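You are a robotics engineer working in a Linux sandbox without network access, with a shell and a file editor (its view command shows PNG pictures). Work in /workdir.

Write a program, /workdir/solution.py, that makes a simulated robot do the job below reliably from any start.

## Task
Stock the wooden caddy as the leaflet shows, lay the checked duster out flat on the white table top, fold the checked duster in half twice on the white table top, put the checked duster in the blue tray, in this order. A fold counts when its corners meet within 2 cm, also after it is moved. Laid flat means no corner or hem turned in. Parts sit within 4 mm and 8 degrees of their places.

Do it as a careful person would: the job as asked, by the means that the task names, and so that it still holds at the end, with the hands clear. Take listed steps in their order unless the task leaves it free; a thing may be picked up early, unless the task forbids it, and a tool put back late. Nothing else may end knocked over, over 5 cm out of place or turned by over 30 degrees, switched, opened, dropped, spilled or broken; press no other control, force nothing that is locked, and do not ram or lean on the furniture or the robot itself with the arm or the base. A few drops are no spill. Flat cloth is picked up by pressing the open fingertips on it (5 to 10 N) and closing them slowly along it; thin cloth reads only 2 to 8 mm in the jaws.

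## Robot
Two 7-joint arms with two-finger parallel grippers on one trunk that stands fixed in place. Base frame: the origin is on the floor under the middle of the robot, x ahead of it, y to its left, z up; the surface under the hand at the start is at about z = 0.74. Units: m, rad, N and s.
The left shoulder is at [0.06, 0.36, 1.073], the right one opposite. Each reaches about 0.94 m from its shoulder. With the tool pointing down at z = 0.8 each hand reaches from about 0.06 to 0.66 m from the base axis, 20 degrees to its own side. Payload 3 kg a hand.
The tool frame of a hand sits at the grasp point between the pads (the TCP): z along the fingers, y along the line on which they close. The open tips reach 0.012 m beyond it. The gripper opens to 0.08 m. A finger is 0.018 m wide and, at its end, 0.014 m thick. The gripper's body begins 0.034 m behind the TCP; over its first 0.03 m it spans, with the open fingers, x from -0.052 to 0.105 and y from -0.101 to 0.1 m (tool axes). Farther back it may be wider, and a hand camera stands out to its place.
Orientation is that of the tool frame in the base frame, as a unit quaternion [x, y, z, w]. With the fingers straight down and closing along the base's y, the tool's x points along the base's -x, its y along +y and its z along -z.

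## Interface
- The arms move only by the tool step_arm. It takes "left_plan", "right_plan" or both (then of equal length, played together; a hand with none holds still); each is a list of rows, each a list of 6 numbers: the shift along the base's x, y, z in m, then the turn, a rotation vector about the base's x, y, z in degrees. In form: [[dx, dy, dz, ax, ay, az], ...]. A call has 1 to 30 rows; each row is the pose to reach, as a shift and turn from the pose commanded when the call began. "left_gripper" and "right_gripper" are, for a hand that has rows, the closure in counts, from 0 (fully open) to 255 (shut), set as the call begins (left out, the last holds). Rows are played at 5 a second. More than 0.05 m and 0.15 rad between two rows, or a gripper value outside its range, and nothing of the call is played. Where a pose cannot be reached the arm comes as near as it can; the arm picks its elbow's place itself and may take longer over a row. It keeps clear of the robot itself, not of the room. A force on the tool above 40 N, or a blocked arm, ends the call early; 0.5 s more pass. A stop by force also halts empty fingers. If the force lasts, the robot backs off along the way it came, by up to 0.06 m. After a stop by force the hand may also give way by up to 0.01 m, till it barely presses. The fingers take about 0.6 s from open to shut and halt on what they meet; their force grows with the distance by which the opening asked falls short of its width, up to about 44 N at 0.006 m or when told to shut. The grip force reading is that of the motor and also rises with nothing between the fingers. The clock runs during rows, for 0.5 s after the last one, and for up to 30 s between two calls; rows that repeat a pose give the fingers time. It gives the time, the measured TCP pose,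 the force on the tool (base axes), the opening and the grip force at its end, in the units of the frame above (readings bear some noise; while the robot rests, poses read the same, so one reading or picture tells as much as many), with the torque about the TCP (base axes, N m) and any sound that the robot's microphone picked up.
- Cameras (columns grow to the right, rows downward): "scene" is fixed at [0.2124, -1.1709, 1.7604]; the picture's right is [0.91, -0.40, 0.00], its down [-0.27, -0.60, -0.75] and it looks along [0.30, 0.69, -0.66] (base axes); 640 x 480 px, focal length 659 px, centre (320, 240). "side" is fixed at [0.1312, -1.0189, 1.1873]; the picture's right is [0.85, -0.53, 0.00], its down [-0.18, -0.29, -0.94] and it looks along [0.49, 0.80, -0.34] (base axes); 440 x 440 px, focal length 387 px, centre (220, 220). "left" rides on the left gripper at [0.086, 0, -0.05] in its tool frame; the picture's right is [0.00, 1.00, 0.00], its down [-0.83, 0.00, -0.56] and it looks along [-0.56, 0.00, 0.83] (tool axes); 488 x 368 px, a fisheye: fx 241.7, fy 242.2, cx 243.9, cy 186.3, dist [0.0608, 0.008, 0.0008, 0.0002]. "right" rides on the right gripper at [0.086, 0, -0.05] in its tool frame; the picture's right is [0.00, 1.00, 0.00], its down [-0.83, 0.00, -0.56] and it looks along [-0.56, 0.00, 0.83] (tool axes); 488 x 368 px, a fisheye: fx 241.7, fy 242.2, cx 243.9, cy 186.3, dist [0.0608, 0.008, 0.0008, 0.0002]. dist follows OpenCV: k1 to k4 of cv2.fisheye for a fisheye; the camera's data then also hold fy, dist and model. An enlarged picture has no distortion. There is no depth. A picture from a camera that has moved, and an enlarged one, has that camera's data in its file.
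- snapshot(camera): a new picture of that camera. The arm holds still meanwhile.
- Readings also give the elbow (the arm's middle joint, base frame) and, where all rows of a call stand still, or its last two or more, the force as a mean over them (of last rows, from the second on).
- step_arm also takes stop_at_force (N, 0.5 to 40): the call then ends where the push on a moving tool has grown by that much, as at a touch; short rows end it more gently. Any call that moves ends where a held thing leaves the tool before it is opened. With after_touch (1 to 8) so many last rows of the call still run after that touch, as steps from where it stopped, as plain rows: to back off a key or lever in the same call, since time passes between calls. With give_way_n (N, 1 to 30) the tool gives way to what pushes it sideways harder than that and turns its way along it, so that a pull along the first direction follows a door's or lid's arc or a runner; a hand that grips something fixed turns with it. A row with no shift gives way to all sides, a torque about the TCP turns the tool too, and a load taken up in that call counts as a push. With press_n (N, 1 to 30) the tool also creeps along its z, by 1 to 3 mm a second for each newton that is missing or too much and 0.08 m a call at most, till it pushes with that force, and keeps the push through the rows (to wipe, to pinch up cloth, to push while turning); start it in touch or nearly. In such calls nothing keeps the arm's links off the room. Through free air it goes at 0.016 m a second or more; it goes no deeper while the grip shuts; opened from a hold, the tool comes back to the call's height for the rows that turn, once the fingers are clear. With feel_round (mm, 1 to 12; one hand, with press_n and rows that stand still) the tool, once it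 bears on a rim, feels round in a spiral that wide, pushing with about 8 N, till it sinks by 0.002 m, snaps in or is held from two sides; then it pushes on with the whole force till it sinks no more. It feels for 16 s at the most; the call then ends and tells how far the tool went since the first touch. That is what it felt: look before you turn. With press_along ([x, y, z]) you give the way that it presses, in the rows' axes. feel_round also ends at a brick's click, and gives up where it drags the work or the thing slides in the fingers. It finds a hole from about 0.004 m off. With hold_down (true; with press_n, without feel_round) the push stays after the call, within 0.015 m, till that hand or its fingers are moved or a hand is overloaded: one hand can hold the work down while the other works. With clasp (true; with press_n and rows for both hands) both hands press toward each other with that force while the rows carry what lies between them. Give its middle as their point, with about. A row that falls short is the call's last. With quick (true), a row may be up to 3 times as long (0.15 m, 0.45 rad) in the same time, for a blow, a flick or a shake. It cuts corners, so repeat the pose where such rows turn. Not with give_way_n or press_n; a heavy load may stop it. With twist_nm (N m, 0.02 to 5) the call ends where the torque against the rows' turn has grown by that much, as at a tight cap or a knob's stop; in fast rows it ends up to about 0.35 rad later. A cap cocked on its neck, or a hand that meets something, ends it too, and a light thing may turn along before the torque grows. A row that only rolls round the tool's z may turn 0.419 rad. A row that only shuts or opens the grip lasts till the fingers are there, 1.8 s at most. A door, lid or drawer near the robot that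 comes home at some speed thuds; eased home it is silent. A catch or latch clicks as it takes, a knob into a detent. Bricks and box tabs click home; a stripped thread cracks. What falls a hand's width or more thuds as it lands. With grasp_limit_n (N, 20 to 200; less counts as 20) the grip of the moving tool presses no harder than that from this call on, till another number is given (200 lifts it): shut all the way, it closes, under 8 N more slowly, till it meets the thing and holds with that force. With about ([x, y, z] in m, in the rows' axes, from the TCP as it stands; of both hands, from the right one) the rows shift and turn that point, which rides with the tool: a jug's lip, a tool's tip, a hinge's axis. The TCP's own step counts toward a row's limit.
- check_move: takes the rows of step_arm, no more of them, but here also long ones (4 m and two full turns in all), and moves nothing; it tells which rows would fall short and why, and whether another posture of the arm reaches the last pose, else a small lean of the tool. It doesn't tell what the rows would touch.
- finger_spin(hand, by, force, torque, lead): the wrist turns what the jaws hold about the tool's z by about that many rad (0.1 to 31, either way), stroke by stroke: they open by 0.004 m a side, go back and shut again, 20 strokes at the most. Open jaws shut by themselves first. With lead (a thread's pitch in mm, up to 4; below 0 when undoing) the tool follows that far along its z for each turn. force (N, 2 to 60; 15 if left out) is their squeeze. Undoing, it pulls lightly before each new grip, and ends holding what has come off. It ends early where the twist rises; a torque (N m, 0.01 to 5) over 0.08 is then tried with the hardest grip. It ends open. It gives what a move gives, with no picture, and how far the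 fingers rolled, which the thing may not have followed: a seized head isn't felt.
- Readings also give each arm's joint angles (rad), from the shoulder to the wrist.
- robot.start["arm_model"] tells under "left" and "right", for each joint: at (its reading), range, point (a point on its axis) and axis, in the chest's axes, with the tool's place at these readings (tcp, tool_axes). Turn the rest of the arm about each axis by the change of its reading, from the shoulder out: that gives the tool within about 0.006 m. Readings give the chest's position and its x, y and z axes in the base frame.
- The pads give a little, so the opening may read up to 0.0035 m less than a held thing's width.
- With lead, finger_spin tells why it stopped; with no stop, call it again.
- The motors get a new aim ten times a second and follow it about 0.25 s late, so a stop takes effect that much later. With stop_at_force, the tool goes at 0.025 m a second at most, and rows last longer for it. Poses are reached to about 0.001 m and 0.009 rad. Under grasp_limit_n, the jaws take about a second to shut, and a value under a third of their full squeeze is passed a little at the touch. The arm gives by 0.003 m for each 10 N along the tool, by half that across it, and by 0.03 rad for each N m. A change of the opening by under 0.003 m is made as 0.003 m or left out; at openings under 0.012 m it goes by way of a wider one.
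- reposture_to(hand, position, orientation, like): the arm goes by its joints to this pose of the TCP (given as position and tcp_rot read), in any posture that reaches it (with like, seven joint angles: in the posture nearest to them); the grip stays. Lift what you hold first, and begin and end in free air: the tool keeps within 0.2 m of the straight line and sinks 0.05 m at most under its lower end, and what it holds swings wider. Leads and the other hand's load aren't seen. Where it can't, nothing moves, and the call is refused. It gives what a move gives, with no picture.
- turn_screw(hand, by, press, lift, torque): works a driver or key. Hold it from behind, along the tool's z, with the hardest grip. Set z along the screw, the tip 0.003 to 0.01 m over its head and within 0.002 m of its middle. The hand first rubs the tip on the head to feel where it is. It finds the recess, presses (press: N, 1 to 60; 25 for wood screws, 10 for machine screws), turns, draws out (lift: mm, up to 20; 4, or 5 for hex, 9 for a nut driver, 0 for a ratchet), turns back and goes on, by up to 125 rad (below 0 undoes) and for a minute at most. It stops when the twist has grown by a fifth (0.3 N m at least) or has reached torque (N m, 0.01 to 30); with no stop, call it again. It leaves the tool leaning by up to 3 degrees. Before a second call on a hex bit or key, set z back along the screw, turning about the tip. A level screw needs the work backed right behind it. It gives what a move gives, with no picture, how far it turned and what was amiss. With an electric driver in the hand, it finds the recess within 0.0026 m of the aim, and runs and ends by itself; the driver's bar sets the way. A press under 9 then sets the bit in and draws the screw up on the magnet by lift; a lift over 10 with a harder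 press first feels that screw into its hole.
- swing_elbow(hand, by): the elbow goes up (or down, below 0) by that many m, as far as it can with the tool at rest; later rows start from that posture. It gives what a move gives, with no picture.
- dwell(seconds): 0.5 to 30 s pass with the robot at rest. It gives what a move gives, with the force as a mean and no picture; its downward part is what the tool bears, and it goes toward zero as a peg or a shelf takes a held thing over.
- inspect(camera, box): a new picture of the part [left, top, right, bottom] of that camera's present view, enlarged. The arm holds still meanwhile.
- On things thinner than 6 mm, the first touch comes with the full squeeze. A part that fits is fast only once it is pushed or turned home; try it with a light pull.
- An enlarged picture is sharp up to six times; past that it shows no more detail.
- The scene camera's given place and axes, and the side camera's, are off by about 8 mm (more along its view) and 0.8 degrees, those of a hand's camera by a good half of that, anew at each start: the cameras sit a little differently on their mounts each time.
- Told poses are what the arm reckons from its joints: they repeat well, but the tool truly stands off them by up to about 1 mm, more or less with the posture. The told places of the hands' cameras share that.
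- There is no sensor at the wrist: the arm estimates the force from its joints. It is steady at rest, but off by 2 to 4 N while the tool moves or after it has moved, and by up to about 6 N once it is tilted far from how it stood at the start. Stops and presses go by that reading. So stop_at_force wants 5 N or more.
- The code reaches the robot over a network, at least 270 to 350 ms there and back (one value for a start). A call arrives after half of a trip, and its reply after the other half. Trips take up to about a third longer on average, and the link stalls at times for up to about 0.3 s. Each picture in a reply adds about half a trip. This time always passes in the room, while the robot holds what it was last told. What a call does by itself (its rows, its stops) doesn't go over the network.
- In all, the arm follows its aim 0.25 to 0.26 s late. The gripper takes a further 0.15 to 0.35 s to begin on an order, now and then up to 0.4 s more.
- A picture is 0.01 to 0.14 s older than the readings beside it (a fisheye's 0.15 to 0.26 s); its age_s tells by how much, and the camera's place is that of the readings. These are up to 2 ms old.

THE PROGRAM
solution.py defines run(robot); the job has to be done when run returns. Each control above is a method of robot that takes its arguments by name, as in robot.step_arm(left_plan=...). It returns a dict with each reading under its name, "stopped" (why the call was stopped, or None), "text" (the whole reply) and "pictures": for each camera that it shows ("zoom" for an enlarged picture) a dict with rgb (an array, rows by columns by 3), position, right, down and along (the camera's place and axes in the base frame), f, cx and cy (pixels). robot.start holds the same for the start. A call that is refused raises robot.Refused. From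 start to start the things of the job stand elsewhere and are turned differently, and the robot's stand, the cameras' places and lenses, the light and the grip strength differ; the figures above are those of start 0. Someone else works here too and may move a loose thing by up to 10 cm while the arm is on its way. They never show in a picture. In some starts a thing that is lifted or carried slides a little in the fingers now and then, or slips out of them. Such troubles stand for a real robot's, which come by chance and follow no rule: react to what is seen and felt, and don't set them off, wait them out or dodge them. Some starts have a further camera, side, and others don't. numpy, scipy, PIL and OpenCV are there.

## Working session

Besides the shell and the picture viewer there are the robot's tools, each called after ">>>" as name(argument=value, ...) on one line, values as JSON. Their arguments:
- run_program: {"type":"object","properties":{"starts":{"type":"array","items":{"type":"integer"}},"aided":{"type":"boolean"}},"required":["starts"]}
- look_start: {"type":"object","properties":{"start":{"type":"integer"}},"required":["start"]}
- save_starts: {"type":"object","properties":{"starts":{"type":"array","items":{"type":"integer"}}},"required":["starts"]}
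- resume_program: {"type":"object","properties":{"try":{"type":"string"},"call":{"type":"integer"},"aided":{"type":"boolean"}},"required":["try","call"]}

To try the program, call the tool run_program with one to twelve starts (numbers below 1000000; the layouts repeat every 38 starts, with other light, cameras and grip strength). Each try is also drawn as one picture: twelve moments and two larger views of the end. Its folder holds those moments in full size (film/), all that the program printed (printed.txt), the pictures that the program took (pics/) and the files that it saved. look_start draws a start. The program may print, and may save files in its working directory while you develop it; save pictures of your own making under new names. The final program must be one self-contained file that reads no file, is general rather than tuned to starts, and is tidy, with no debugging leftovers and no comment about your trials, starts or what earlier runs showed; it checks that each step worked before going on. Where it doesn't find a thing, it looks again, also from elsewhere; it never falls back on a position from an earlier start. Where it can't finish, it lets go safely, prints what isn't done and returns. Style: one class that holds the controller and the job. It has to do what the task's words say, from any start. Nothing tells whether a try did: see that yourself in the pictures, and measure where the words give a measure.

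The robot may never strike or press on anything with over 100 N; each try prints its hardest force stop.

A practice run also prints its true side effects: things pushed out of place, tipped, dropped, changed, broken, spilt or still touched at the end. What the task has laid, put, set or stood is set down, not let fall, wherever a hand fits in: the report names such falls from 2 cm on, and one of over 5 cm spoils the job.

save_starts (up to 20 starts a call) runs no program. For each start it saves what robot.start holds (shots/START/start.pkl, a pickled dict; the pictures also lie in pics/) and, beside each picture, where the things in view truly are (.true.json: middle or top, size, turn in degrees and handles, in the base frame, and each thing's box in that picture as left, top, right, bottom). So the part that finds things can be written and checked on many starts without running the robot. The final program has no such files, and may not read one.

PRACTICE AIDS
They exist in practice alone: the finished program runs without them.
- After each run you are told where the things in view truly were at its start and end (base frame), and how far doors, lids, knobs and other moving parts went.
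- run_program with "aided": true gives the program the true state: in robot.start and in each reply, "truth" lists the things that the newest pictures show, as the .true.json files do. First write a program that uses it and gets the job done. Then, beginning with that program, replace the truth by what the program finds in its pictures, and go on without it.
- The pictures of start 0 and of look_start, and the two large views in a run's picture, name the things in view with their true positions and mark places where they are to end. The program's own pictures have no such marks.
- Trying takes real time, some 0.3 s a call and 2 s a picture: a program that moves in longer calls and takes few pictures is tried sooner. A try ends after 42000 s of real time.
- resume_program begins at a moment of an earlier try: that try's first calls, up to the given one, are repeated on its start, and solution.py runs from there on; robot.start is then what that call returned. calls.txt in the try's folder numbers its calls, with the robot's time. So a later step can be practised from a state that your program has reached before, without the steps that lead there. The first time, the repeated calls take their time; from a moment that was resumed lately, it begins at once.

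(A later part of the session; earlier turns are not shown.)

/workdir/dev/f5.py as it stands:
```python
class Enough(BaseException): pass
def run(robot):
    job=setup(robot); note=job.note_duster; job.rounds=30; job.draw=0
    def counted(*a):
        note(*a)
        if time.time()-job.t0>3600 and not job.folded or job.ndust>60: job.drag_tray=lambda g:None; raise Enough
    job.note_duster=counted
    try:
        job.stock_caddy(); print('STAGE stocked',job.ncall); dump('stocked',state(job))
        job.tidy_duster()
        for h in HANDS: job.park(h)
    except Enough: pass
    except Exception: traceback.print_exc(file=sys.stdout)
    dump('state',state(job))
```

View /workdir/view/a.png

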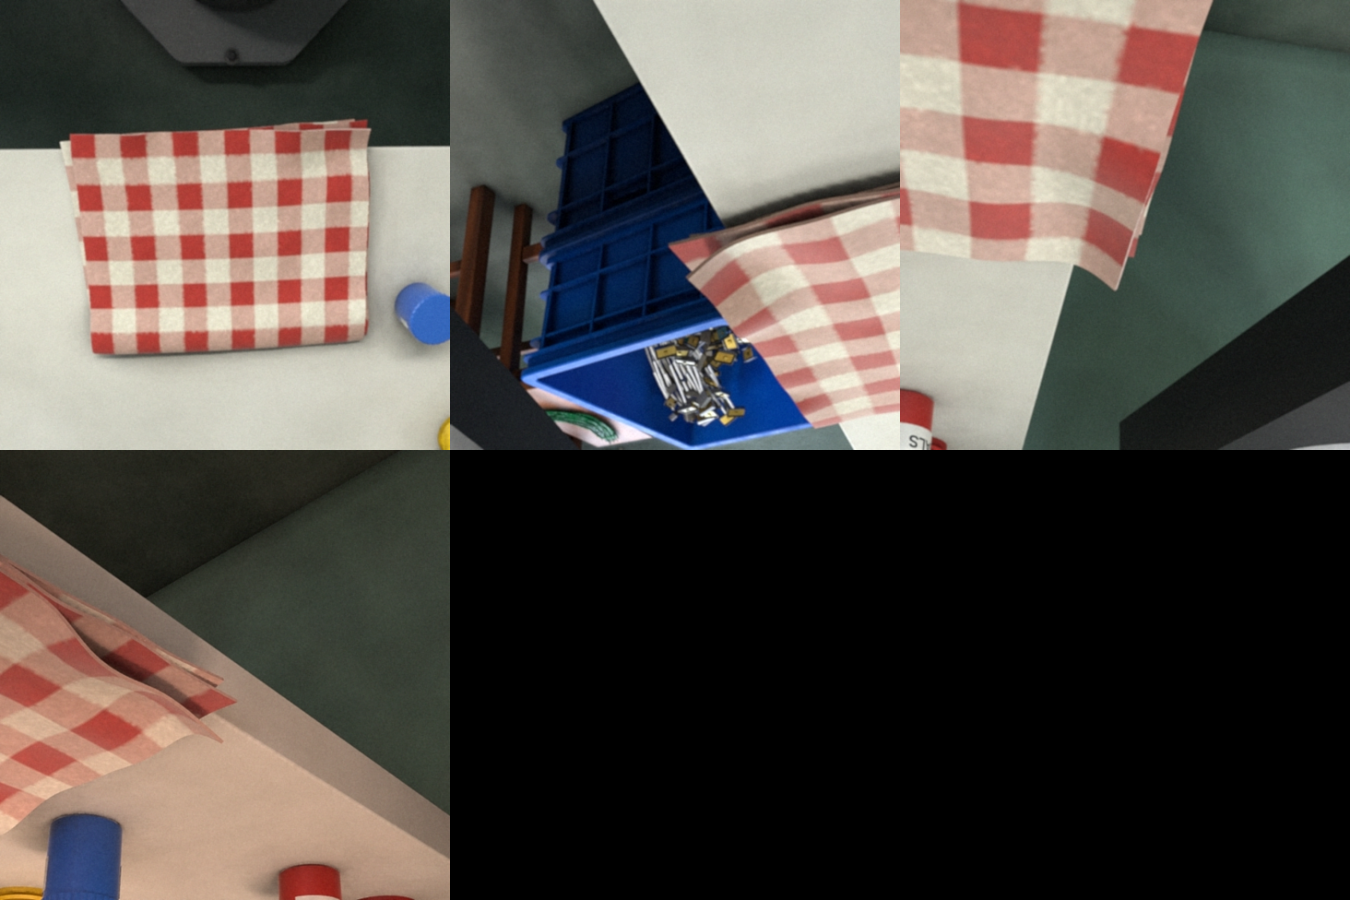

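```bash
cd /workdir && wc -l src/*.py dev/hook.py dev/f5.py && cat src/a_head.py src/b_geometry.py
```

```text
    87 src/a_head.py
   559 src/b_geometry.py
   343 src/c_control.py
   252 src/d_see.py
   255 src/e_parts.py
   270 src/f_stock.py
    58 src/g_look.py
   197 src/h_cloth.py
   127 src/i_flat.py
   263 src/j_fold.py
    40 src/k_run.py
   107 dev/hook.py
    14 dev/f5.py
  2572 total
"""Stock the caddy, lay the duster flat, fold it twice and put it in the tray.

Lengths are in metres and angles in radians, in the base frame unless said
otherwise. A pose is a 4 x 4 matrix; a place on the table is (x, y, yaw).
"""
import itertools
from collections import namedtuple
from contextlib import suppress

import cv2
import numpy as np
from scipy import ndimage
from scipy.optimize import least_squares
from scipy.spatial.transform import Rotation

HANDS = ("left", "right")
OTHER = {"left": "right", "right": "left"}
SIDE = {"left": 1.0, "right": -1.0}
FULL_OPEN = 0.08
CAMERA_SEAT = np.array([0.086, 0.0, -0.05])
STAND_HALF = np.array([0.165, 0.51])
COLUMN_RADIUS = 0.1

TABLE_Z = 0.74
TABLE_HALF = np.array([0.352, 0.685])
WALL_GAP = 0.0
TRAY_HALF = np.array([0.145, 0.1175])
TRAY_HEIGHT = 0.035
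TRAY_FLOOR = 0.004
LEAFLET_HALF_WIDTH = 0.21
LEAFLET_HEIGHT = 0.265
LEAFLET_SETBACK = 0.096
LEAFLET_DEPTH = 0.193

HUES = {"red": 2, "amber": 32, "yellow": 49, "green": 141, "blue": 221}
BOARD_HALF = np.array([0.066, 0.126])
BOARD_Z = TABLE_Z + 0.018
PEG_RADIUS, PEG_Z, DISC_RADIUS = 0.005, TABLE_Z + 0.07, 0.026
HOLE_RADIUS, HOLE_Z, DOT_RADIUS, DOT_X = 0.0173, TABLE_Z + 0.006, 0.0063, -0.056
POST_RADIUS, POST_Z, POST_XY = 0.014, TABLE_Z + 0.08, (-0.031, -0.088)
CARRY_Z = POST_Z + 0.02
JAW_PLAY = 0.011
SPINS = np.radians(np.arange(0, 360, 10))

DUSTER_HALF = np.array([0.207, 0.157])
FOLDED_HALF, QUARTER_HALF = DUSTER_HALF[::-1] / [1, 2], DUSTER_HALF[::-1] / 2
CHECK = 0.0356
HEM_STRIPE = 0.0055
HEAP_Z = TABLE_Z + 0.07
PINCH_Z = TABLE_Z + 0.014
THINNEST, DOUBLE = 0.0012, 0.00215
SLIDE_SPAN, TIP_SPAN = 0.02, 0.042
RETRY_SPANS = (TIP_SPAN, 0.07, 0.052, FULL_OPEN)
INSET = 0.031
NARROWEST = 0.16
LONGEST_HANG = 0.5
DRAG = 0.06
EDGE_GAP = 0.035
PRESS_REACH, FOLD_REACH = 0.36, 0.77
HOVER = 0.08
PRESS, GIVE = 8.5, 0.00038
OVERHANG = 0.0105
STOW_OVER, STOW_RISE = 0.014, 0.005
HOOK_TILT, HOOK_INSET, HOOK_DEPTH = 0.25, 0.02, 0.02
# How far inside the table's edge and how high over it the open hand goes, as its outer finger lifts a hem.
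HOOK_TRACK = ((0.008, 0.07), (0.008, 0.0065), (0.028, 0.0065), (0.035, 0.0115), (0.035, 0.025),
              *np.linspace((0.029, 0.0235), (0.009, 0.018), 4))

# A round part: its radius, the radius of its bore, its height, its outer rims as (radius, height),
# how high over its foot it is gripped, and the height at which it enters its seat.
Shape = namedtuple("Shape", "name radius bore height rims grip mouth")
SPOOL = Shape("spool", 0.022, 0.0058, 0.044, ((0.022, 0.0), (0.022, 0.044)), 0.033, PEG_Z)
POT = Shape("pot", 0.018, 0.0, 0.048, ((0.016, 0.002), (0.018, 0.039), (0.018, 0.048)), 0.041, BOARD_Z)
ROLL = Shape("tape roll", 0.027, 0.017, 0.019, ((0.027, 0.0), (0.027, 0.019)), 0.02, POST_Z)

# A part: where its foot is and which way its axis points. The leaflet's steps give that in the caddy's frame.
Part = namedtuple("Part", "colour shape spot axis", defaults=[(0.0, 0.0, 1.0)])
STOCK = (Part("green", SPOOL, (0.036, -0.093, BOARD_Z)), Part("yellow", SPOOL, (0.036, -0.031, BOARD_Z)),
         Part("red", SPOOL, (0.036, 0.031, BOARD_Z)), Part("white", SPOOL, (0.036, 0.093, BOARD_Z)),
         Part("yellow", POT, (-0.028, -0.019, HOLE_Z)), Part("red", POT, (-0.028, 0.037, HOLE_Z)),
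         Part("blue", POT, (-0.028, 0.093, HOLE_Z)),
         *(Part("amber", ROLL, (*POST_XY, BOARD_Z + below * ROLL.height)) for below in range(3)))

# A way to take cloth: how much it promises, the two spots to pinch, how far it will hang, and whether nearly open.
Hold = namedtuple("Hold", "merit spots hang opened")


def unit(vector):
    """The vector (or each vector of an array) scaled to length one."""
    vector = np.asarray(vector, float)
    return vector / np.maximum(np.linalg.norm(vector, axis=-1, keepdims=True), 1e-12)


def length(vector):
    """The length of a vector, or of each vector of an array."""
    return np.linalg.norm(vector, axis=-1)


def heading(angle):
    """The level unit vector of a yaw angle."""
    return np.stack([np.cos(angle), np.sin(angle)], -1)


def bearing(vector):
    """The yaw angle of a level vector."""
    vector = np.asarray(vector)
    return np.arctan2(vector[..., 1], vector[..., 0])


def leftward(vector):
    """A level vector turned by a quarter turn to the left."""
    return np.stack([-vector[..., 1], vector[..., 0]], -1)


def wrap(angle):
    """The angle brought into -pi to pi."""
    return (angle + np.pi) % (2 * np.pi) - np.pi


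def at_height(xy, z):
    """Level points with a height added."""
    xy = np.asarray(xy, float)[..., :2]
    return np.concatenate([xy, np.broadcast_to(z, xy.shape[:-1])[..., None]], -1)


def to_base(place, points):
    """Points given in the frame of a place (or of many places), in the base frame."""
    place, points = np.asarray(place, float), np.asarray(points, float)
    ahead = heading(place[..., 2])
    xy = place[..., :2] + points[..., :1] * ahead + points[..., 1:2] * leftward(ahead)
    return xy if points.shape[-1] == 2 else at_height(xy, points[..., 2])


def to_local(place, points):
    """Level points of the base frame, in the frame of a place."""
    place = np.asarray(place, float)
    offset, ahead = np.asarray(points)[..., :2] - place[..., :2], heading(place[..., 2])
    return np.stack([(offset * ahead).sum(-1), (offset * leftward(ahead)).sum(-1)], -1)


def within(place, half, points):
    """Which points lie over the rectangle of these half sides at a place."""
    return (np.abs(to_local(place, points)) < half).all(-1)


def rigid(rotation, position):
    """The pose with this rotation matrix and position."""
    result = np.eye(4)
    result[:3, :3], result[:3, 3] = rotation, position
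    return result


def upright(position, yaw=0.0):
    """The pose at a position that is only turned about the vertical."""
    return rigid(Rotation.from_rotvec([0.0, 0.0, yaw]).as_matrix(), position)


def transform(frame, points):
    """Points carried along by a pose."""
    return np.asarray(points) @ frame[:3, :3].T + frame[:3, 3]


def tool_pose(position, yaw=0.0, lean=(0.0, 0.0)):
    """A hand with its fingers down, its camera facing yaw and its jaws closing across that.

    lean is a level vector: the fingers point that way, tilted by its length.
    """
    tilt = Rotation.from_rotvec([lean[1], -lean[0], 0.0]) * Rotation.from_rotvec([0.0, 0.0, yaw])
    return rigid(tilt.as_matrix() @ np.diag([-1.0, 1.0, -1.0]), position)


def camera_pose(eye, yaw, lean):
    """The tool pose, turned as in tool_pose, that has the hand's camera at eye."""
    pose = tool_pose(eye, yaw, lean)
    return rigid(pose[:3, :3], transform(pose, -CAMERA_SEAT))


def shifted(pose, up=0.0, level=(0.0, 0.0)):
    """The pose moved upward and along a level vector."""
    return rigid(pose[:3, :3], pose[:3, 3] + [level[0], level[1], up])


def turn_between(first, second):
    """The rotation vectors that take the first poses' axes to the second's."""
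    change = second[..., :3, :3] @ np.swapaxes(first[..., :3, :3], -1, -2)
    return Rotation.from_matrix(change.reshape(-1, 3, 3)).as_rotvec().reshape(change.shape[:-1])


def subdivide(paths, step, swing):
    """Paths (per hand: alternatives x waypoints) cut into short moves that keep in step."""
    pieces = {hand: [path[:, :1]] for hand, path in paths.items()}
    for k in range(1, next(iter(paths.values())).shape[1]):
        legs = {hand: (path[:, k, :3, 3] - path[:, k - 1, :3, 3], turn_between(path[:, k - 1], path[:, k]))
                for hand, path in paths.items()}
        count = 1 + int(max(max(length(shift).max() / step, length(turn).max() / swing)
                            for shift, turn in legs.values()))
        for hand, (shift, turn) in legs.items():
            for share in np.arange(1, count + 1) / count:
                poses = paths[hand][:, k - 1].copy()
                poses[:, :3, :3] = Rotation.from_rotvec(share * turn).as_matrix() @ poses[:, :3, :3]
                poses[:, :3, 3] += share * shift
                pieces[hand].append(poses[:, None])
    return {hand: np.concatenate(poses, 1) for hand, poses in pieces.items()}


def block(place, half, top, radius=0.0):
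    """An obstacle: a box with rounded upright edges that stands on the floor."""
    return np.array([*place, *half, radius, top], float)


def side_gap(obstacle, points):
    """The level distance of points from an obstacle, below zero inside it."""
    beyond = np.abs(to_local(obstacle[:3], points)) - obstacle[3:5]
    return length(np.maximum(beyond, 0)) + np.minimum(beyond.max(-1), 0) - obstacle[5]


def gap(obstacles, points):
    """The distance of points from the nearest obstacle, below zero inside one."""
    least = np.full(points.shape[:-1], 1.0)
    for obstacle in obstacles:
        near = points[..., 2] < obstacle[6] + 0.12
        aside, above = side_gap(obstacle, points[near]), points[near][:, 2] - obstacle[6]
        distance = np.hypot(np.maximum(aside, 0), np.maximum(above, 0)) + np.minimum(np.maximum(aside, above), 0)
        least[near] = np.minimum(least[near], distance)
    return least


def rectangle(half):
    """The corners of a rectangle about the origin, anticlockwise."""
    return np.array([[1, 1], [-1, 1], [-1, -1], [1, -1]]) * np.asarray(half, float)


def along_sides(corners, count=24):
    """Points spread over the sides of a polygon: the first of each side, then the second, and so on."""
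    return np.concatenate(np.linspace(corners, np.roll(corners, -1, 0), count))


def grid(*axes):
    """All combinations of the values on the axes, one a row."""
    return np.stack(np.meshgrid(*axes, indexing="ij"), -1).reshape(-1, len(axes))


def project(view, points):
    """The pixels at which a view shows points."""
    local = (np.asarray(points) - view["frame"][:3, 3]) @ view["frame"][:3, :3]
    if view["dist"] is None:
        scale = 1 / np.maximum(local[..., 2], 1e-4)
    else:
        radius = np.maximum(np.hypot(local[..., 0], local[..., 1]), 1e-9)
        angle = np.arctan2(radius, local[..., 2])
        scale = angle * np.polyval([*view["dist"][::-1], 1.0], angle ** 2) / radius
    return view["centre"] + view["focal"] * local[..., :2] * scale[..., None]


def sight_lines(view, pixels):
    """The directions in which a view's pixels look."""
    flat = (np.asarray(pixels, float) - view["centre"]) / view["focal"]
    if view["dist"] is None:
        local = unit(at_height(flat, 1.0))
    else:
        angles = np.linspace(0, 1.6, 800)
        angle = np.interp(length(flat), angles * np.polyval([*view["dist"][::-1], 1.0], angles ** 2), angles)
        local = at_height(unit(flat) * np.sin(angle)[..., None], np.cos(angle))
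    return local @ view["frame"][:3, :3].T


def ground(view):
    """Where the sight line of each pixel of a view meets the plane of the table."""
    rows, columns = view["image"].shape[:2]
    lines = sight_lines(view, np.stack(np.meshgrid(np.arange(columns), np.arange(rows)), -1))
    eye = view["frame"][:3, 3]
    return eye + lines * (TABLE_Z - eye[2]) / np.minimum(lines[..., 2:], -0.01)


def sample(view, points, image=None):
    """What a view (or an image made of it) shows at points; NaN where they are hidden."""
    image = view["image"] if image is None else image
    pixels = project(view, points).astype(np.float32)
    count = pixels.size // 2
    rows = np.resize(pixels, (count // 1024 + 1, 1024, 2))
    values = cv2.remap(image, rows, None, cv2.INTER_LINEAR, borderValue=(np.nan,) * 4)
    return values.reshape(-1, *image.shape[2:])[:count].reshape(*pixels.shape[:-1], *image.shape[2:])


def level_grid(centre, reach, step, z):
    """A square raster of points about a centre; columns run along x and rows along y."""
    ticks = np.arange(-round(reach / step), round(reach / step) + 1) * step
    return at_height(np.stack(np.meshgrid(ticks, ticks), -1) + np.asarray(centre)[:2], z)


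def lightness(image):
    """High on the table and on most things on it, low on the green walls and the dark floor."""
    red, green, blue = np.moveaxis(np.log(image + 8), -1, 0)
    return np.maximum(red, blue) - 5 * np.clip(np.minimum(green - red, 3 * (green - blue)), 0, 0.2)


def blueness(image):
    """High on what is blue."""
    return 2 * np.clip(np.log((image[..., 2] + 8) / (image[..., :2].max(-1) + 8)), 0, 0.5)


def tint(image, colour):
    """From 0 to 1: how clearly each pixel has a colour. White stands for any light grey."""
    hue, saturation, value = np.moveaxis(cv2.cvtColor(np.nan_to_num(image), cv2.COLOR_RGB2HSV), -1, 0)
    if colour == "white":
        share = np.clip((0.25 - saturation) / 0.1, 0, 1) * np.clip((value - 70) / 40, 0, 1)
    else:
        least = 0.25 if colour == "amber" else 0.35
        off = np.abs((hue - HUES[colour] + 180) % 360 - 180)
        share = np.clip((saturation - least) / 0.15, 0, 1) * np.clip((11 - off) / 4, 0, 1) * (value > 25)
    return np.where(np.isfinite(image[..., 0]), share, np.nan).astype(np.float32)


def redness(image):
    """High on what is red or pink, as three in four of the duster's checks are; about zero on the table."""
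    red, green, blue = np.moveaxis(np.log(image + 8), -1, 0)
    return red - green - np.abs(green - blue)


def reddish(image):
    """From 0 to 1: how clearly each pixel is red or pink, as three in four of the duster's checks are."""
    red, green, blue = np.moveaxis(np.log(image + 8), -1, 0)
    return np.clip((red - green - 1.5 * np.abs(green - blue) - 0.05) / 0.08, 0, 1)


def disc(radius):
    """A round brush of a radius in pixels."""
    return cv2.getStructuringElement(cv2.MORPH_ELLIPSE, (2 * radius + 1,) * 2)


def largest_patch(mask, reach):
    """The rows and columns of the border of a mask's largest patch, gaps of a reach (in pixels) closed."""
    borders, _ = cv2.findContours(cv2.morphologyEx(mask, cv2.MORPH_CLOSE, disc(reach)), cv2.RETR_EXTERNAL,
                                  cv2.CHAIN_APPROX_NONE)
    return tuple(max(borders, key=cv2.contourArea, default=np.zeros((0, 1, 2), int))[::-1, 0, ::-1].T)


def evenly(loop, step):
    """Points a step apart along a closed line, slightly smoothed."""
    loop = ndimage.gaussian_filter1d(loop, 1.5, axis=0, mode="wrap")
    loop = np.vstack([loop, loop[:1]])
    run = np.r_[0.0, np.cumsum(length(np.diff(loop, axis=0)))]
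    return np.transpose([np.interp(np.arange(0, run[-1], step), run, axis) for axis in loop.T])


def hull_line(outline):
    """The outline with its bays bridged."""
    hull = outline[cv2.convexHull(np.float32(outline), returnPoints=False)[:, 0]]
    return np.vstack([np.linspace(start, end, 1 + int(length(end - start) / 0.002), endpoint=False)
                      for start, end in zip(hull, np.roll(hull, -1, 0))])
< truncated lines 366-382 >
... to be where they meet, for a cream check there is not in the outline.
    """
    ahead, behind = (unit(np.roll(outline, -reach, 0) - outline) for reach in (25, -25))
    angles, tips = (bearing(behind) - bearing(ahead)) % (2 * np.pi), []
    for k in np.flatnonzero((angles == ndimage.minimum_filter1d(angles, 51, mode="wrap")) & (angles < 2.35)):
        sides = [line_through(outline[(k + way * np.arange(9, 42)) % len(outline)]) for way in (1, -1)]
        corner, cosine = crossing(*sides), sides[0][1] @ sides[1][1]
        if abs(cosine) < 0.4 and length(corner - outline[k]) < 0.02:
            tips.append([*corner, bearing(-sides[0][1] - sides[1][1]), np.arccos(cosine)])
        else:
            tips.append([*outline[k], bearing(-ahead[k] - behind[k]), angles[k]])
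    return np.reshape(tips, (-1, 4))


def hem_marks(view, outline):
    """Along an outline: about 1 on a red hem, -1 on a cream one, and unsteady on a fold.

    The first stripe runs along every hem at the same distance from it.
    """
    ways = ndimage.uniform_filter1d(np.roll(outline, -9, 0) - np.roll(outline, 9, 0), 9, axis=0, mode="wrap")
    places = np.c_[ndimage.uniform_filter1d(outline, 17, axis=0, mode="wrap"), bearing(ways)]
    patch = CHECK * grid(np.arange(-3.5, 4) / 8, np.arange(1, 13) / 12)
    points = at_height(to_base(places[:, None], patch), TABLE_Z + 0.004)
    tones = np.nan_to_num(sample(view, points, redness(view["image"])))
    return (tones * np.cos(2 * np.pi * (patch[:, 1] - HEM_STRIPE) / CHECK)).mean(1) / (0.45 * tones.std() + 1e-6)


def stripes_along(view, start, end):
    """The duster's stripes about a line, as a complex number.

    Its size, up to about 1, tells how well they run along the line, and its angle where a red one lies to the left.
    """
    offsets = CHECK * np.arange(-7.5, 8) / 8
    points = np.linspace(start, end, 40) + offsets[:, None, None] * unit(leftward(end - start))
    tones = np.nan_to_num(redness(sample(view, at_height(points, TABLE_Z + 0.004))))
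    return (tones.mean(1) * np.exp(2j * np.pi * offsets / CHECK)).mean() / (0.45 * tones.std() + 1e-6)


def hems_of(outline, marks):
    """The stretches of hem in an outline: their points, and at which of their two ends they meet another squarely."""
    kinds = np.round(ndimage.median_filter(marks, 21, mode="wrap")).clip(-1, 1)
    square, cut = np.zeros(len(outline), bool), 0
    for tip in tips_of(outline):
        cut = length(outline - tip[:2]).argmin()
        sides = (cut + np.outer([1, -1], np.arange(30))) % len(outline)
        kinds[sides[:, :15]], kinds[cut] = kinds[sides[:, 15:16]], 0
        square[sides[:, 1]] = abs(tip[3] - np.pi / 2) < 0.45 and np.abs(marks[sides[:, 14:]].mean(1)).min() > 0.55
    runs = [list(run) for kind, run in itertools.groupby(np.roll(np.arange(len(outline)), -cut), kinds.item) if kind]
    return [(outline[run], square[[run[0], run[-1]]]) for run in runs]


def share_open(outline):
    """The share of the whole duster that an outline takes in."""
    return cv2.contourArea(np.float32(outline)) / np.prod(2 * DUSTER_HALF)


def holds_of(view, outline, marks, table):
    """Ways to take cloth with two hands, so that it hangs more open: by a hem, the more of it the better, or by tips."""
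    holds = []
    opened = share_open(outline) > 0.7 and within(table, TABLE_HALF + 0.002, outline).mean() > 0.9
    for points, square in hems_of(outline, marks):
        run = length(np.diff(points[::5], axis=0)).sum() + 0.014
        overhangs = ~within(table, TABLE_HALF - 0.008, points[[0, -1]])
        whole, square = np.abs(run - 2 * DUSTER_HALF).min() < 0.018 or overhangs.sum() == 1, square | (overhangs > overhangs[::-1])
        merit, square = 0.3 + 2.5 * run + 0.6 * square.sum() + 0.5 * whole, square & (whole or not square.all())
        spare = length(points[0] - points[-1]) - NARROWEST - INSET * square.sum()
        insets = np.where(square, INSET, min(spare / max(2 - square.sum(), 1), 0.055))
        if spare > 0 and insets.min() > 0.006 and not overhangs.all():
            ends = [way[int(inset / 0.002) - 2:][:16] for way, inset in zip((points, points[::-1]), insets)]
            spots = [end[0] + side * INSET * unit(leftward(end[-1] - end[0])) for end, side in zip(ends, (1, -1))]
            hang = np.interp(run, [0.3, 0.33, 0.34, 0.4], [0.365, 0.365, 0.29, 0.265])
            holds.append(Hold(merit, np.array(spots), hang, opened and run > 0.295))
    for pair in itertools.combinations(tips_of(outline), 2):
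        spots = np.array([to_base(tip[:3], [-0.04, 0.0]) for tip in pair])
        aside = (outline - pair[0][:2]) @ unit(leftward(pair[1] - pair[0]))
        span, overlap = length(spots[0] - spots[1]), min(aside.max(), -aside.min())
        if span > NARROWEST + overlap:
            weave = max(abs(stripes_along(view, *np.linspace(pair[0][:2], end, 7)[[1, -2]]))
                        for end in pair[1][:2] + np.outer([-0.05, 0.0, 0.05], leftward(pair[1] - pair[0])))
            merit = 1.25 + span - 0.2 * (pair[0][3] + pair[1][3]) - 2.5 * overlap + 0.7 * weave
            holds.append(Hold(merit, spots, np.interp(span, [0.27, 0.3, 0.42], [0.36, 0.28, 0.25]), False))
    return holds


def sheet_fit(outline, half):
    """The place at which a rectangle of these half sides covers an outline and runs along most of it."""
    def rate(places, step):
        beyond = (np.abs(to_local(places[:, None], outline[::4])) - half).max(-1) / (step + 0.004)
        return np.exp(-beyond ** 2) - (beyond > 1)

    offsets = np.linspace(-0.05, 0.05, 11)
    places = grid(offsets, offsets, np.arange(0, np.pi, 0.05)) + [*(outline.min(0) + outline.max(0)) / 2, 0]
    return best_place(rate, places, 0.01, 0.001, length(half))[0]


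def corners_of(outline, half):
    """The corners, anticlockwise, at which the four sides of a sheet meet; its first side spans half[0] twice."""
    outline = hull_line(outline)
    local = to_local(sheet_fit(outline, half), outline)
    local = (local - local.min(0)) / np.ptp(local, axis=0) - 0.5
    sides = [line_through(outline[(local @ way > 0) & (np.abs(local @ leftward(way)) < 0.8 * (local @ way))])
             for way in heading(np.arange(4) * np.pi / 2)]
    return np.array([crossing(sides[k], sides[k - 3]) for k in range(4)])


def lies_flat(outline, marks, slack):
    """Whether an outline is four whole, straight hems with their corners, give or take slack."""
    corners = corners_of(outline, DUSTER_HALF)
    excess = length(corners - np.roll(corners, -1, 0)) - np.tile(2 * DUSTER_HALF, 2)
    ways = outline - along_sides(corners, 14)[:, None]
    misses, marks = length(ways).min(1), marks[length(ways).argmin(1)].reshape(-1, 4)[1:-1]
    print("  lies", np.round(np.r_[excess, misses[:4].max(), misses[4:-4].max()] * 1000), marks.mean(0).round(2))
    return (np.abs(excess - 0.002).max() < 0.012 + slack and misses.max() < 0.012 + slack / 4
            and (marks.mean(0)[:2] * marks.mean(0)[2:]).max() < -0.4)


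def tracks_of(grip, rows):
    """Each hand's rows of x, y, yaw and z, as a grip (each hand's place in it) goes along rows."""
    return {hand: np.c_[to_base(rows[:, :3], place[:2]), rows[:, 2] + place[2], rows[:, 3]]
            for hand, place in grip.items()}


def ring_mean(image, inner, outer):
    """At each pixel, the mean of an image between two radii (in pixels)."""
    distance = length(level_grid((0, 0), outer + 1, 1, 0))
    ring = np.clip(np.minimum(outer - distance, distance - inner) + 0.5, 0, 1)
    return cv2.filter2D(image, -1, ring / ring.sum())


def circle(centre, radius, count=40):
    """Points on a level circle."""
    return np.asarray(centre) + at_height(radius * heading(np.linspace(0, 2 * np.pi, count, endpoint=False)), 0.0)


def rim(centre, radius, count=40):
    """Short strokes (pairs of points) along a level circle."""
    points = circle(centre, radius, count)
    return np.stack([points, points + 0.01 * at_height(leftward(points - centre), 0.0)], 1)


def pose_of(part):
    """The pose of a part (or of many), with z along its axis and y level."""
    axis = unit(part.axis)
    across = at_height(leftward(heading(bearing(axis))), 0.0)
    pose = np.tile(np.eye(4), (*axis.shape[:-1], 1, 1))
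    pose[..., :3, :] = np.stack([np.cross(across, axis), across, axis, part.spot], -1)
    return pose


def middle_of(part):
    """The middle of a part."""
    return part.spot + unit(part.axis) * part.shape.height / 2


def flipped(part):
    """A part turned end over end."""
    return part._replace(spot=2 * middle_of(part) - part.spot, axis=-unit(part.axis))


def stands(part):
    """Whether a part stands upright on the table."""
    return part.axis[2] > 0.99 and part.spot[2] < TABLE_Z + 0.002


def hull_of(part, margin=0.003):
    """Points that span a part (or each of many)."""
    points = np.vstack([circle([0, 0, up + np.sign(up - 0.01) * margin], radius + margin, 24)
                        for radius, up in part.shape.rims])
    pose = pose_of(part)
    return points @ np.swapaxes(pose[..., :3, :3], -1, -2) + pose[..., None, :3, 3]


def block_of(part):
    """A part as an obstacle."""
    rise, level, (_, radius, _, height, *_) = abs(part.axis[2]), length(part.axis[:2]), part.shape
    return block([*middle_of(part)[:2], bearing(part.axis)], (level * height / 2, (1 - rise) * radius),
                 middle_of(part)[2] + rise * height / 2 + level * radius, rise * radius)


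def hull_of_block(obstacle, margin=0.003):
    """Points that span what stands of an obstacle above the table."""
    rounded = circle([0, 0, 0], obstacle[5] + margin, 12)[:, :2]
    outline = to_base(obstacle[:3], np.concatenate(along_sides(rectangle(obstacle[3:5]), 6)[:, None] + rounded))
    return np.vstack([at_height(outline, TABLE_Z), at_height(outline, obstacle[6] + margin)])


def covered(view, hulls):
    """The pixels of a view that convex bodies, each given by points, take up."""
    mask = np.zeros(view["image"].shape[:2], np.uint8)
    for points in hulls:
        pixels = np.clip(np.round(project(view, points)), -5000, 5000).astype(np.int32)
        cv2.fillConvexPoly(mask, cv2.convexHull(pixels), 1)
    return mask > 0


def outline_match(views, silhouettes, parts):
    """Up to 1 for each of many parts: how well its outlines fill the silhouettes of views."""
    total, hulls = np.zeros(len(parts.spot)), hull_of(parts, 0.0)
    for view, layer in zip(views, silhouettes):
        for k, outline in enumerate(np.int32(4 * project(view, hulls) - 6)):
            mask = cv2.fillConvexPoly(np.zeros(layer.shape, np.uint8), cv2.convexHull(outline), 1, shift=4)
            total[k] += layer[mask > 0].sum()
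    return total / max(sum(layer[layer > 0].sum() for layer in silhouettes), 1)


def edge_ways(image):
    """At each pixel, a vector at twice the angle of the edges about it, and as long (up to 1) as they are clear."""
    down, right = np.gradient(cv2.GaussianBlur(np.log(image.mean(-1) + 20), (0, 0), 2))
    down, right = (slope - cv2.GaussianBlur(slope, (0, 0), 6) for slope in (down, right))
    sums = cv2.GaussianBlur(np.dstack([down ** 2 - right ** 2, -2 * down * right, down ** 2 + right ** 2]), (0, 0), 2)
    return np.nan_to_num(sums[..., :2] / (sums[..., 2:] + 2e-5))


def ridge_match(views, ways, spools):
    """Up to 1 for each of many spools: how well its ridges, rims and bore run along the edges of views."""
    strokes = np.vstack([rim([0, 0, up], SPOOL.radius - 0.002, 20) for up in np.linspace(0.003, 0.041, 7)])
    normals = at_height(unit(strokes[:, 0, :2]), 0.0)
    for up, radius in itertools.product((0.0, SPOOL.height), (SPOOL.radius, SPOOL.bore)):
        strokes = np.vstack([strokes, rim([0, 0, up], radius, 20)])
        normals = np.vstack([normals, np.tile([0.0, 0.0, np.sign(up - 0.01)], (20, 1))])
    pose, total, weight = pose_of(spools), 0.0, 0.0
    strokes = np.einsum("nij,mkj->nmki", pose[:, :3, :3], strokes) + pose[:, None, None, :3, 3]
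    normals = np.einsum("nij,mj->nmi", pose[:, :3, :3], normals)
    for view, layer in zip(views, ways):
        facing = np.clip(3 * (unit(view["frame"][:3, 3] - strokes[:, :, 0]) * normals).sum(-1), 0, 1)
        doubled = heading(2 * bearing(np.diff(project(view, strokes), axis=2)[:, :, 0]))
        total += (facing * np.nansum(sample(view, strokes[:, :, 0], layer) * doubled, -1)).sum(1)
        weight += facing.sum(1)
    return total / weight


def best_place(rate, places, step, finest, size):
    """Search from places, about step apart, for the one that rate(places, step) likes best.

    rate gives a row of marks for each place. Gives the place and its marks.
    """
    while True:
        marks = rate(places, step)
        order = np.argsort(-marks.sum(1))
        if step < finest:
            return places[order[0]], marks[order[0]]
        step /= 1.6
        nearby = grid(*[np.linspace(-step, step, 4)] * 3) / [1, 1, size]
        places = (places[order[:16], None] + nearby).reshape(-1, 3)


def fit_edges(view, strokes, pose, freedom, reaches=(6, 4, 2.5, 2)):
    """Move a body till its edges, given as strokes in its own frame, lie on those of a view.

    freedom tells how far it may shift along and turn about its own axes; reaches are in pixels.
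    Gives its pose and the share of the strokes in sight that lie on an edge.
    """
    image, free = view["image"] - 0.55 * view["image"].mean(-1, keepdims=True), np.flatnonzero(freedom)

    def posed(amounts):
        change = np.zeros(6)
        change[free] = amounts * np.asarray(freedom)[free]
        return pose @ rigid(Rotation.from_rotvec(change[3:]).as_matrix(), change[:3])

    def misses(amounts, points, edges, normals):
        return np.r_[((project(view, transform(posed(amounts), points)) - edges) * normals).sum(1), 0.3 * amounts]

    amounts = np.zeros(len(free))
    for reach in reaches:
        pixels, ticks = project(view, transform(posed(amounts), strokes)), np.arange(-reach, reach + 0.1, 0.25)
        normals = unit(leftward(pixels[:, 1] - pixels[:, 0]))
        ahead, behind = (cv2.remap(image, np.float32(pixels[:, :1] + (ticks + way)[:, None] * normals[:, None]),
                                   None, cv2.INTER_LINEAR, borderValue=(np.nan,) * 4) for way in (1.0, -1.0))
        steps = length(ahead - behind)
        seen, steps = np.isfinite(steps).all(1), np.nan_to_num(steps)
        peaks = ticks[steps.argmax(1)]
        weights = np.maximum(steps - 0.7 * steps.max(1, keepdims=True), 0) * (np.abs(ticks - peaks[:, None]) < 1.6)
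        edges = pixels[:, 0] + (weights @ ticks / (weights.sum(1) + 1e-9))[:, None] * normals
        clear = seen & (steps.max(1) > 3.5) & (np.abs(peaks) < reach)
        best = least_squares(misses, amounts, args=(strokes[clear, 0], edges[clear], normals[clear]),
                             loss="cauchy", f_scale=reach / 8, max_nfev=20)
        amounts = best.x
    return posed(amounts), (np.abs(best.fun[:clear.sum()]) < 0.7).sum() / max(seen.sum(), 0.3 * len(strokes))
```

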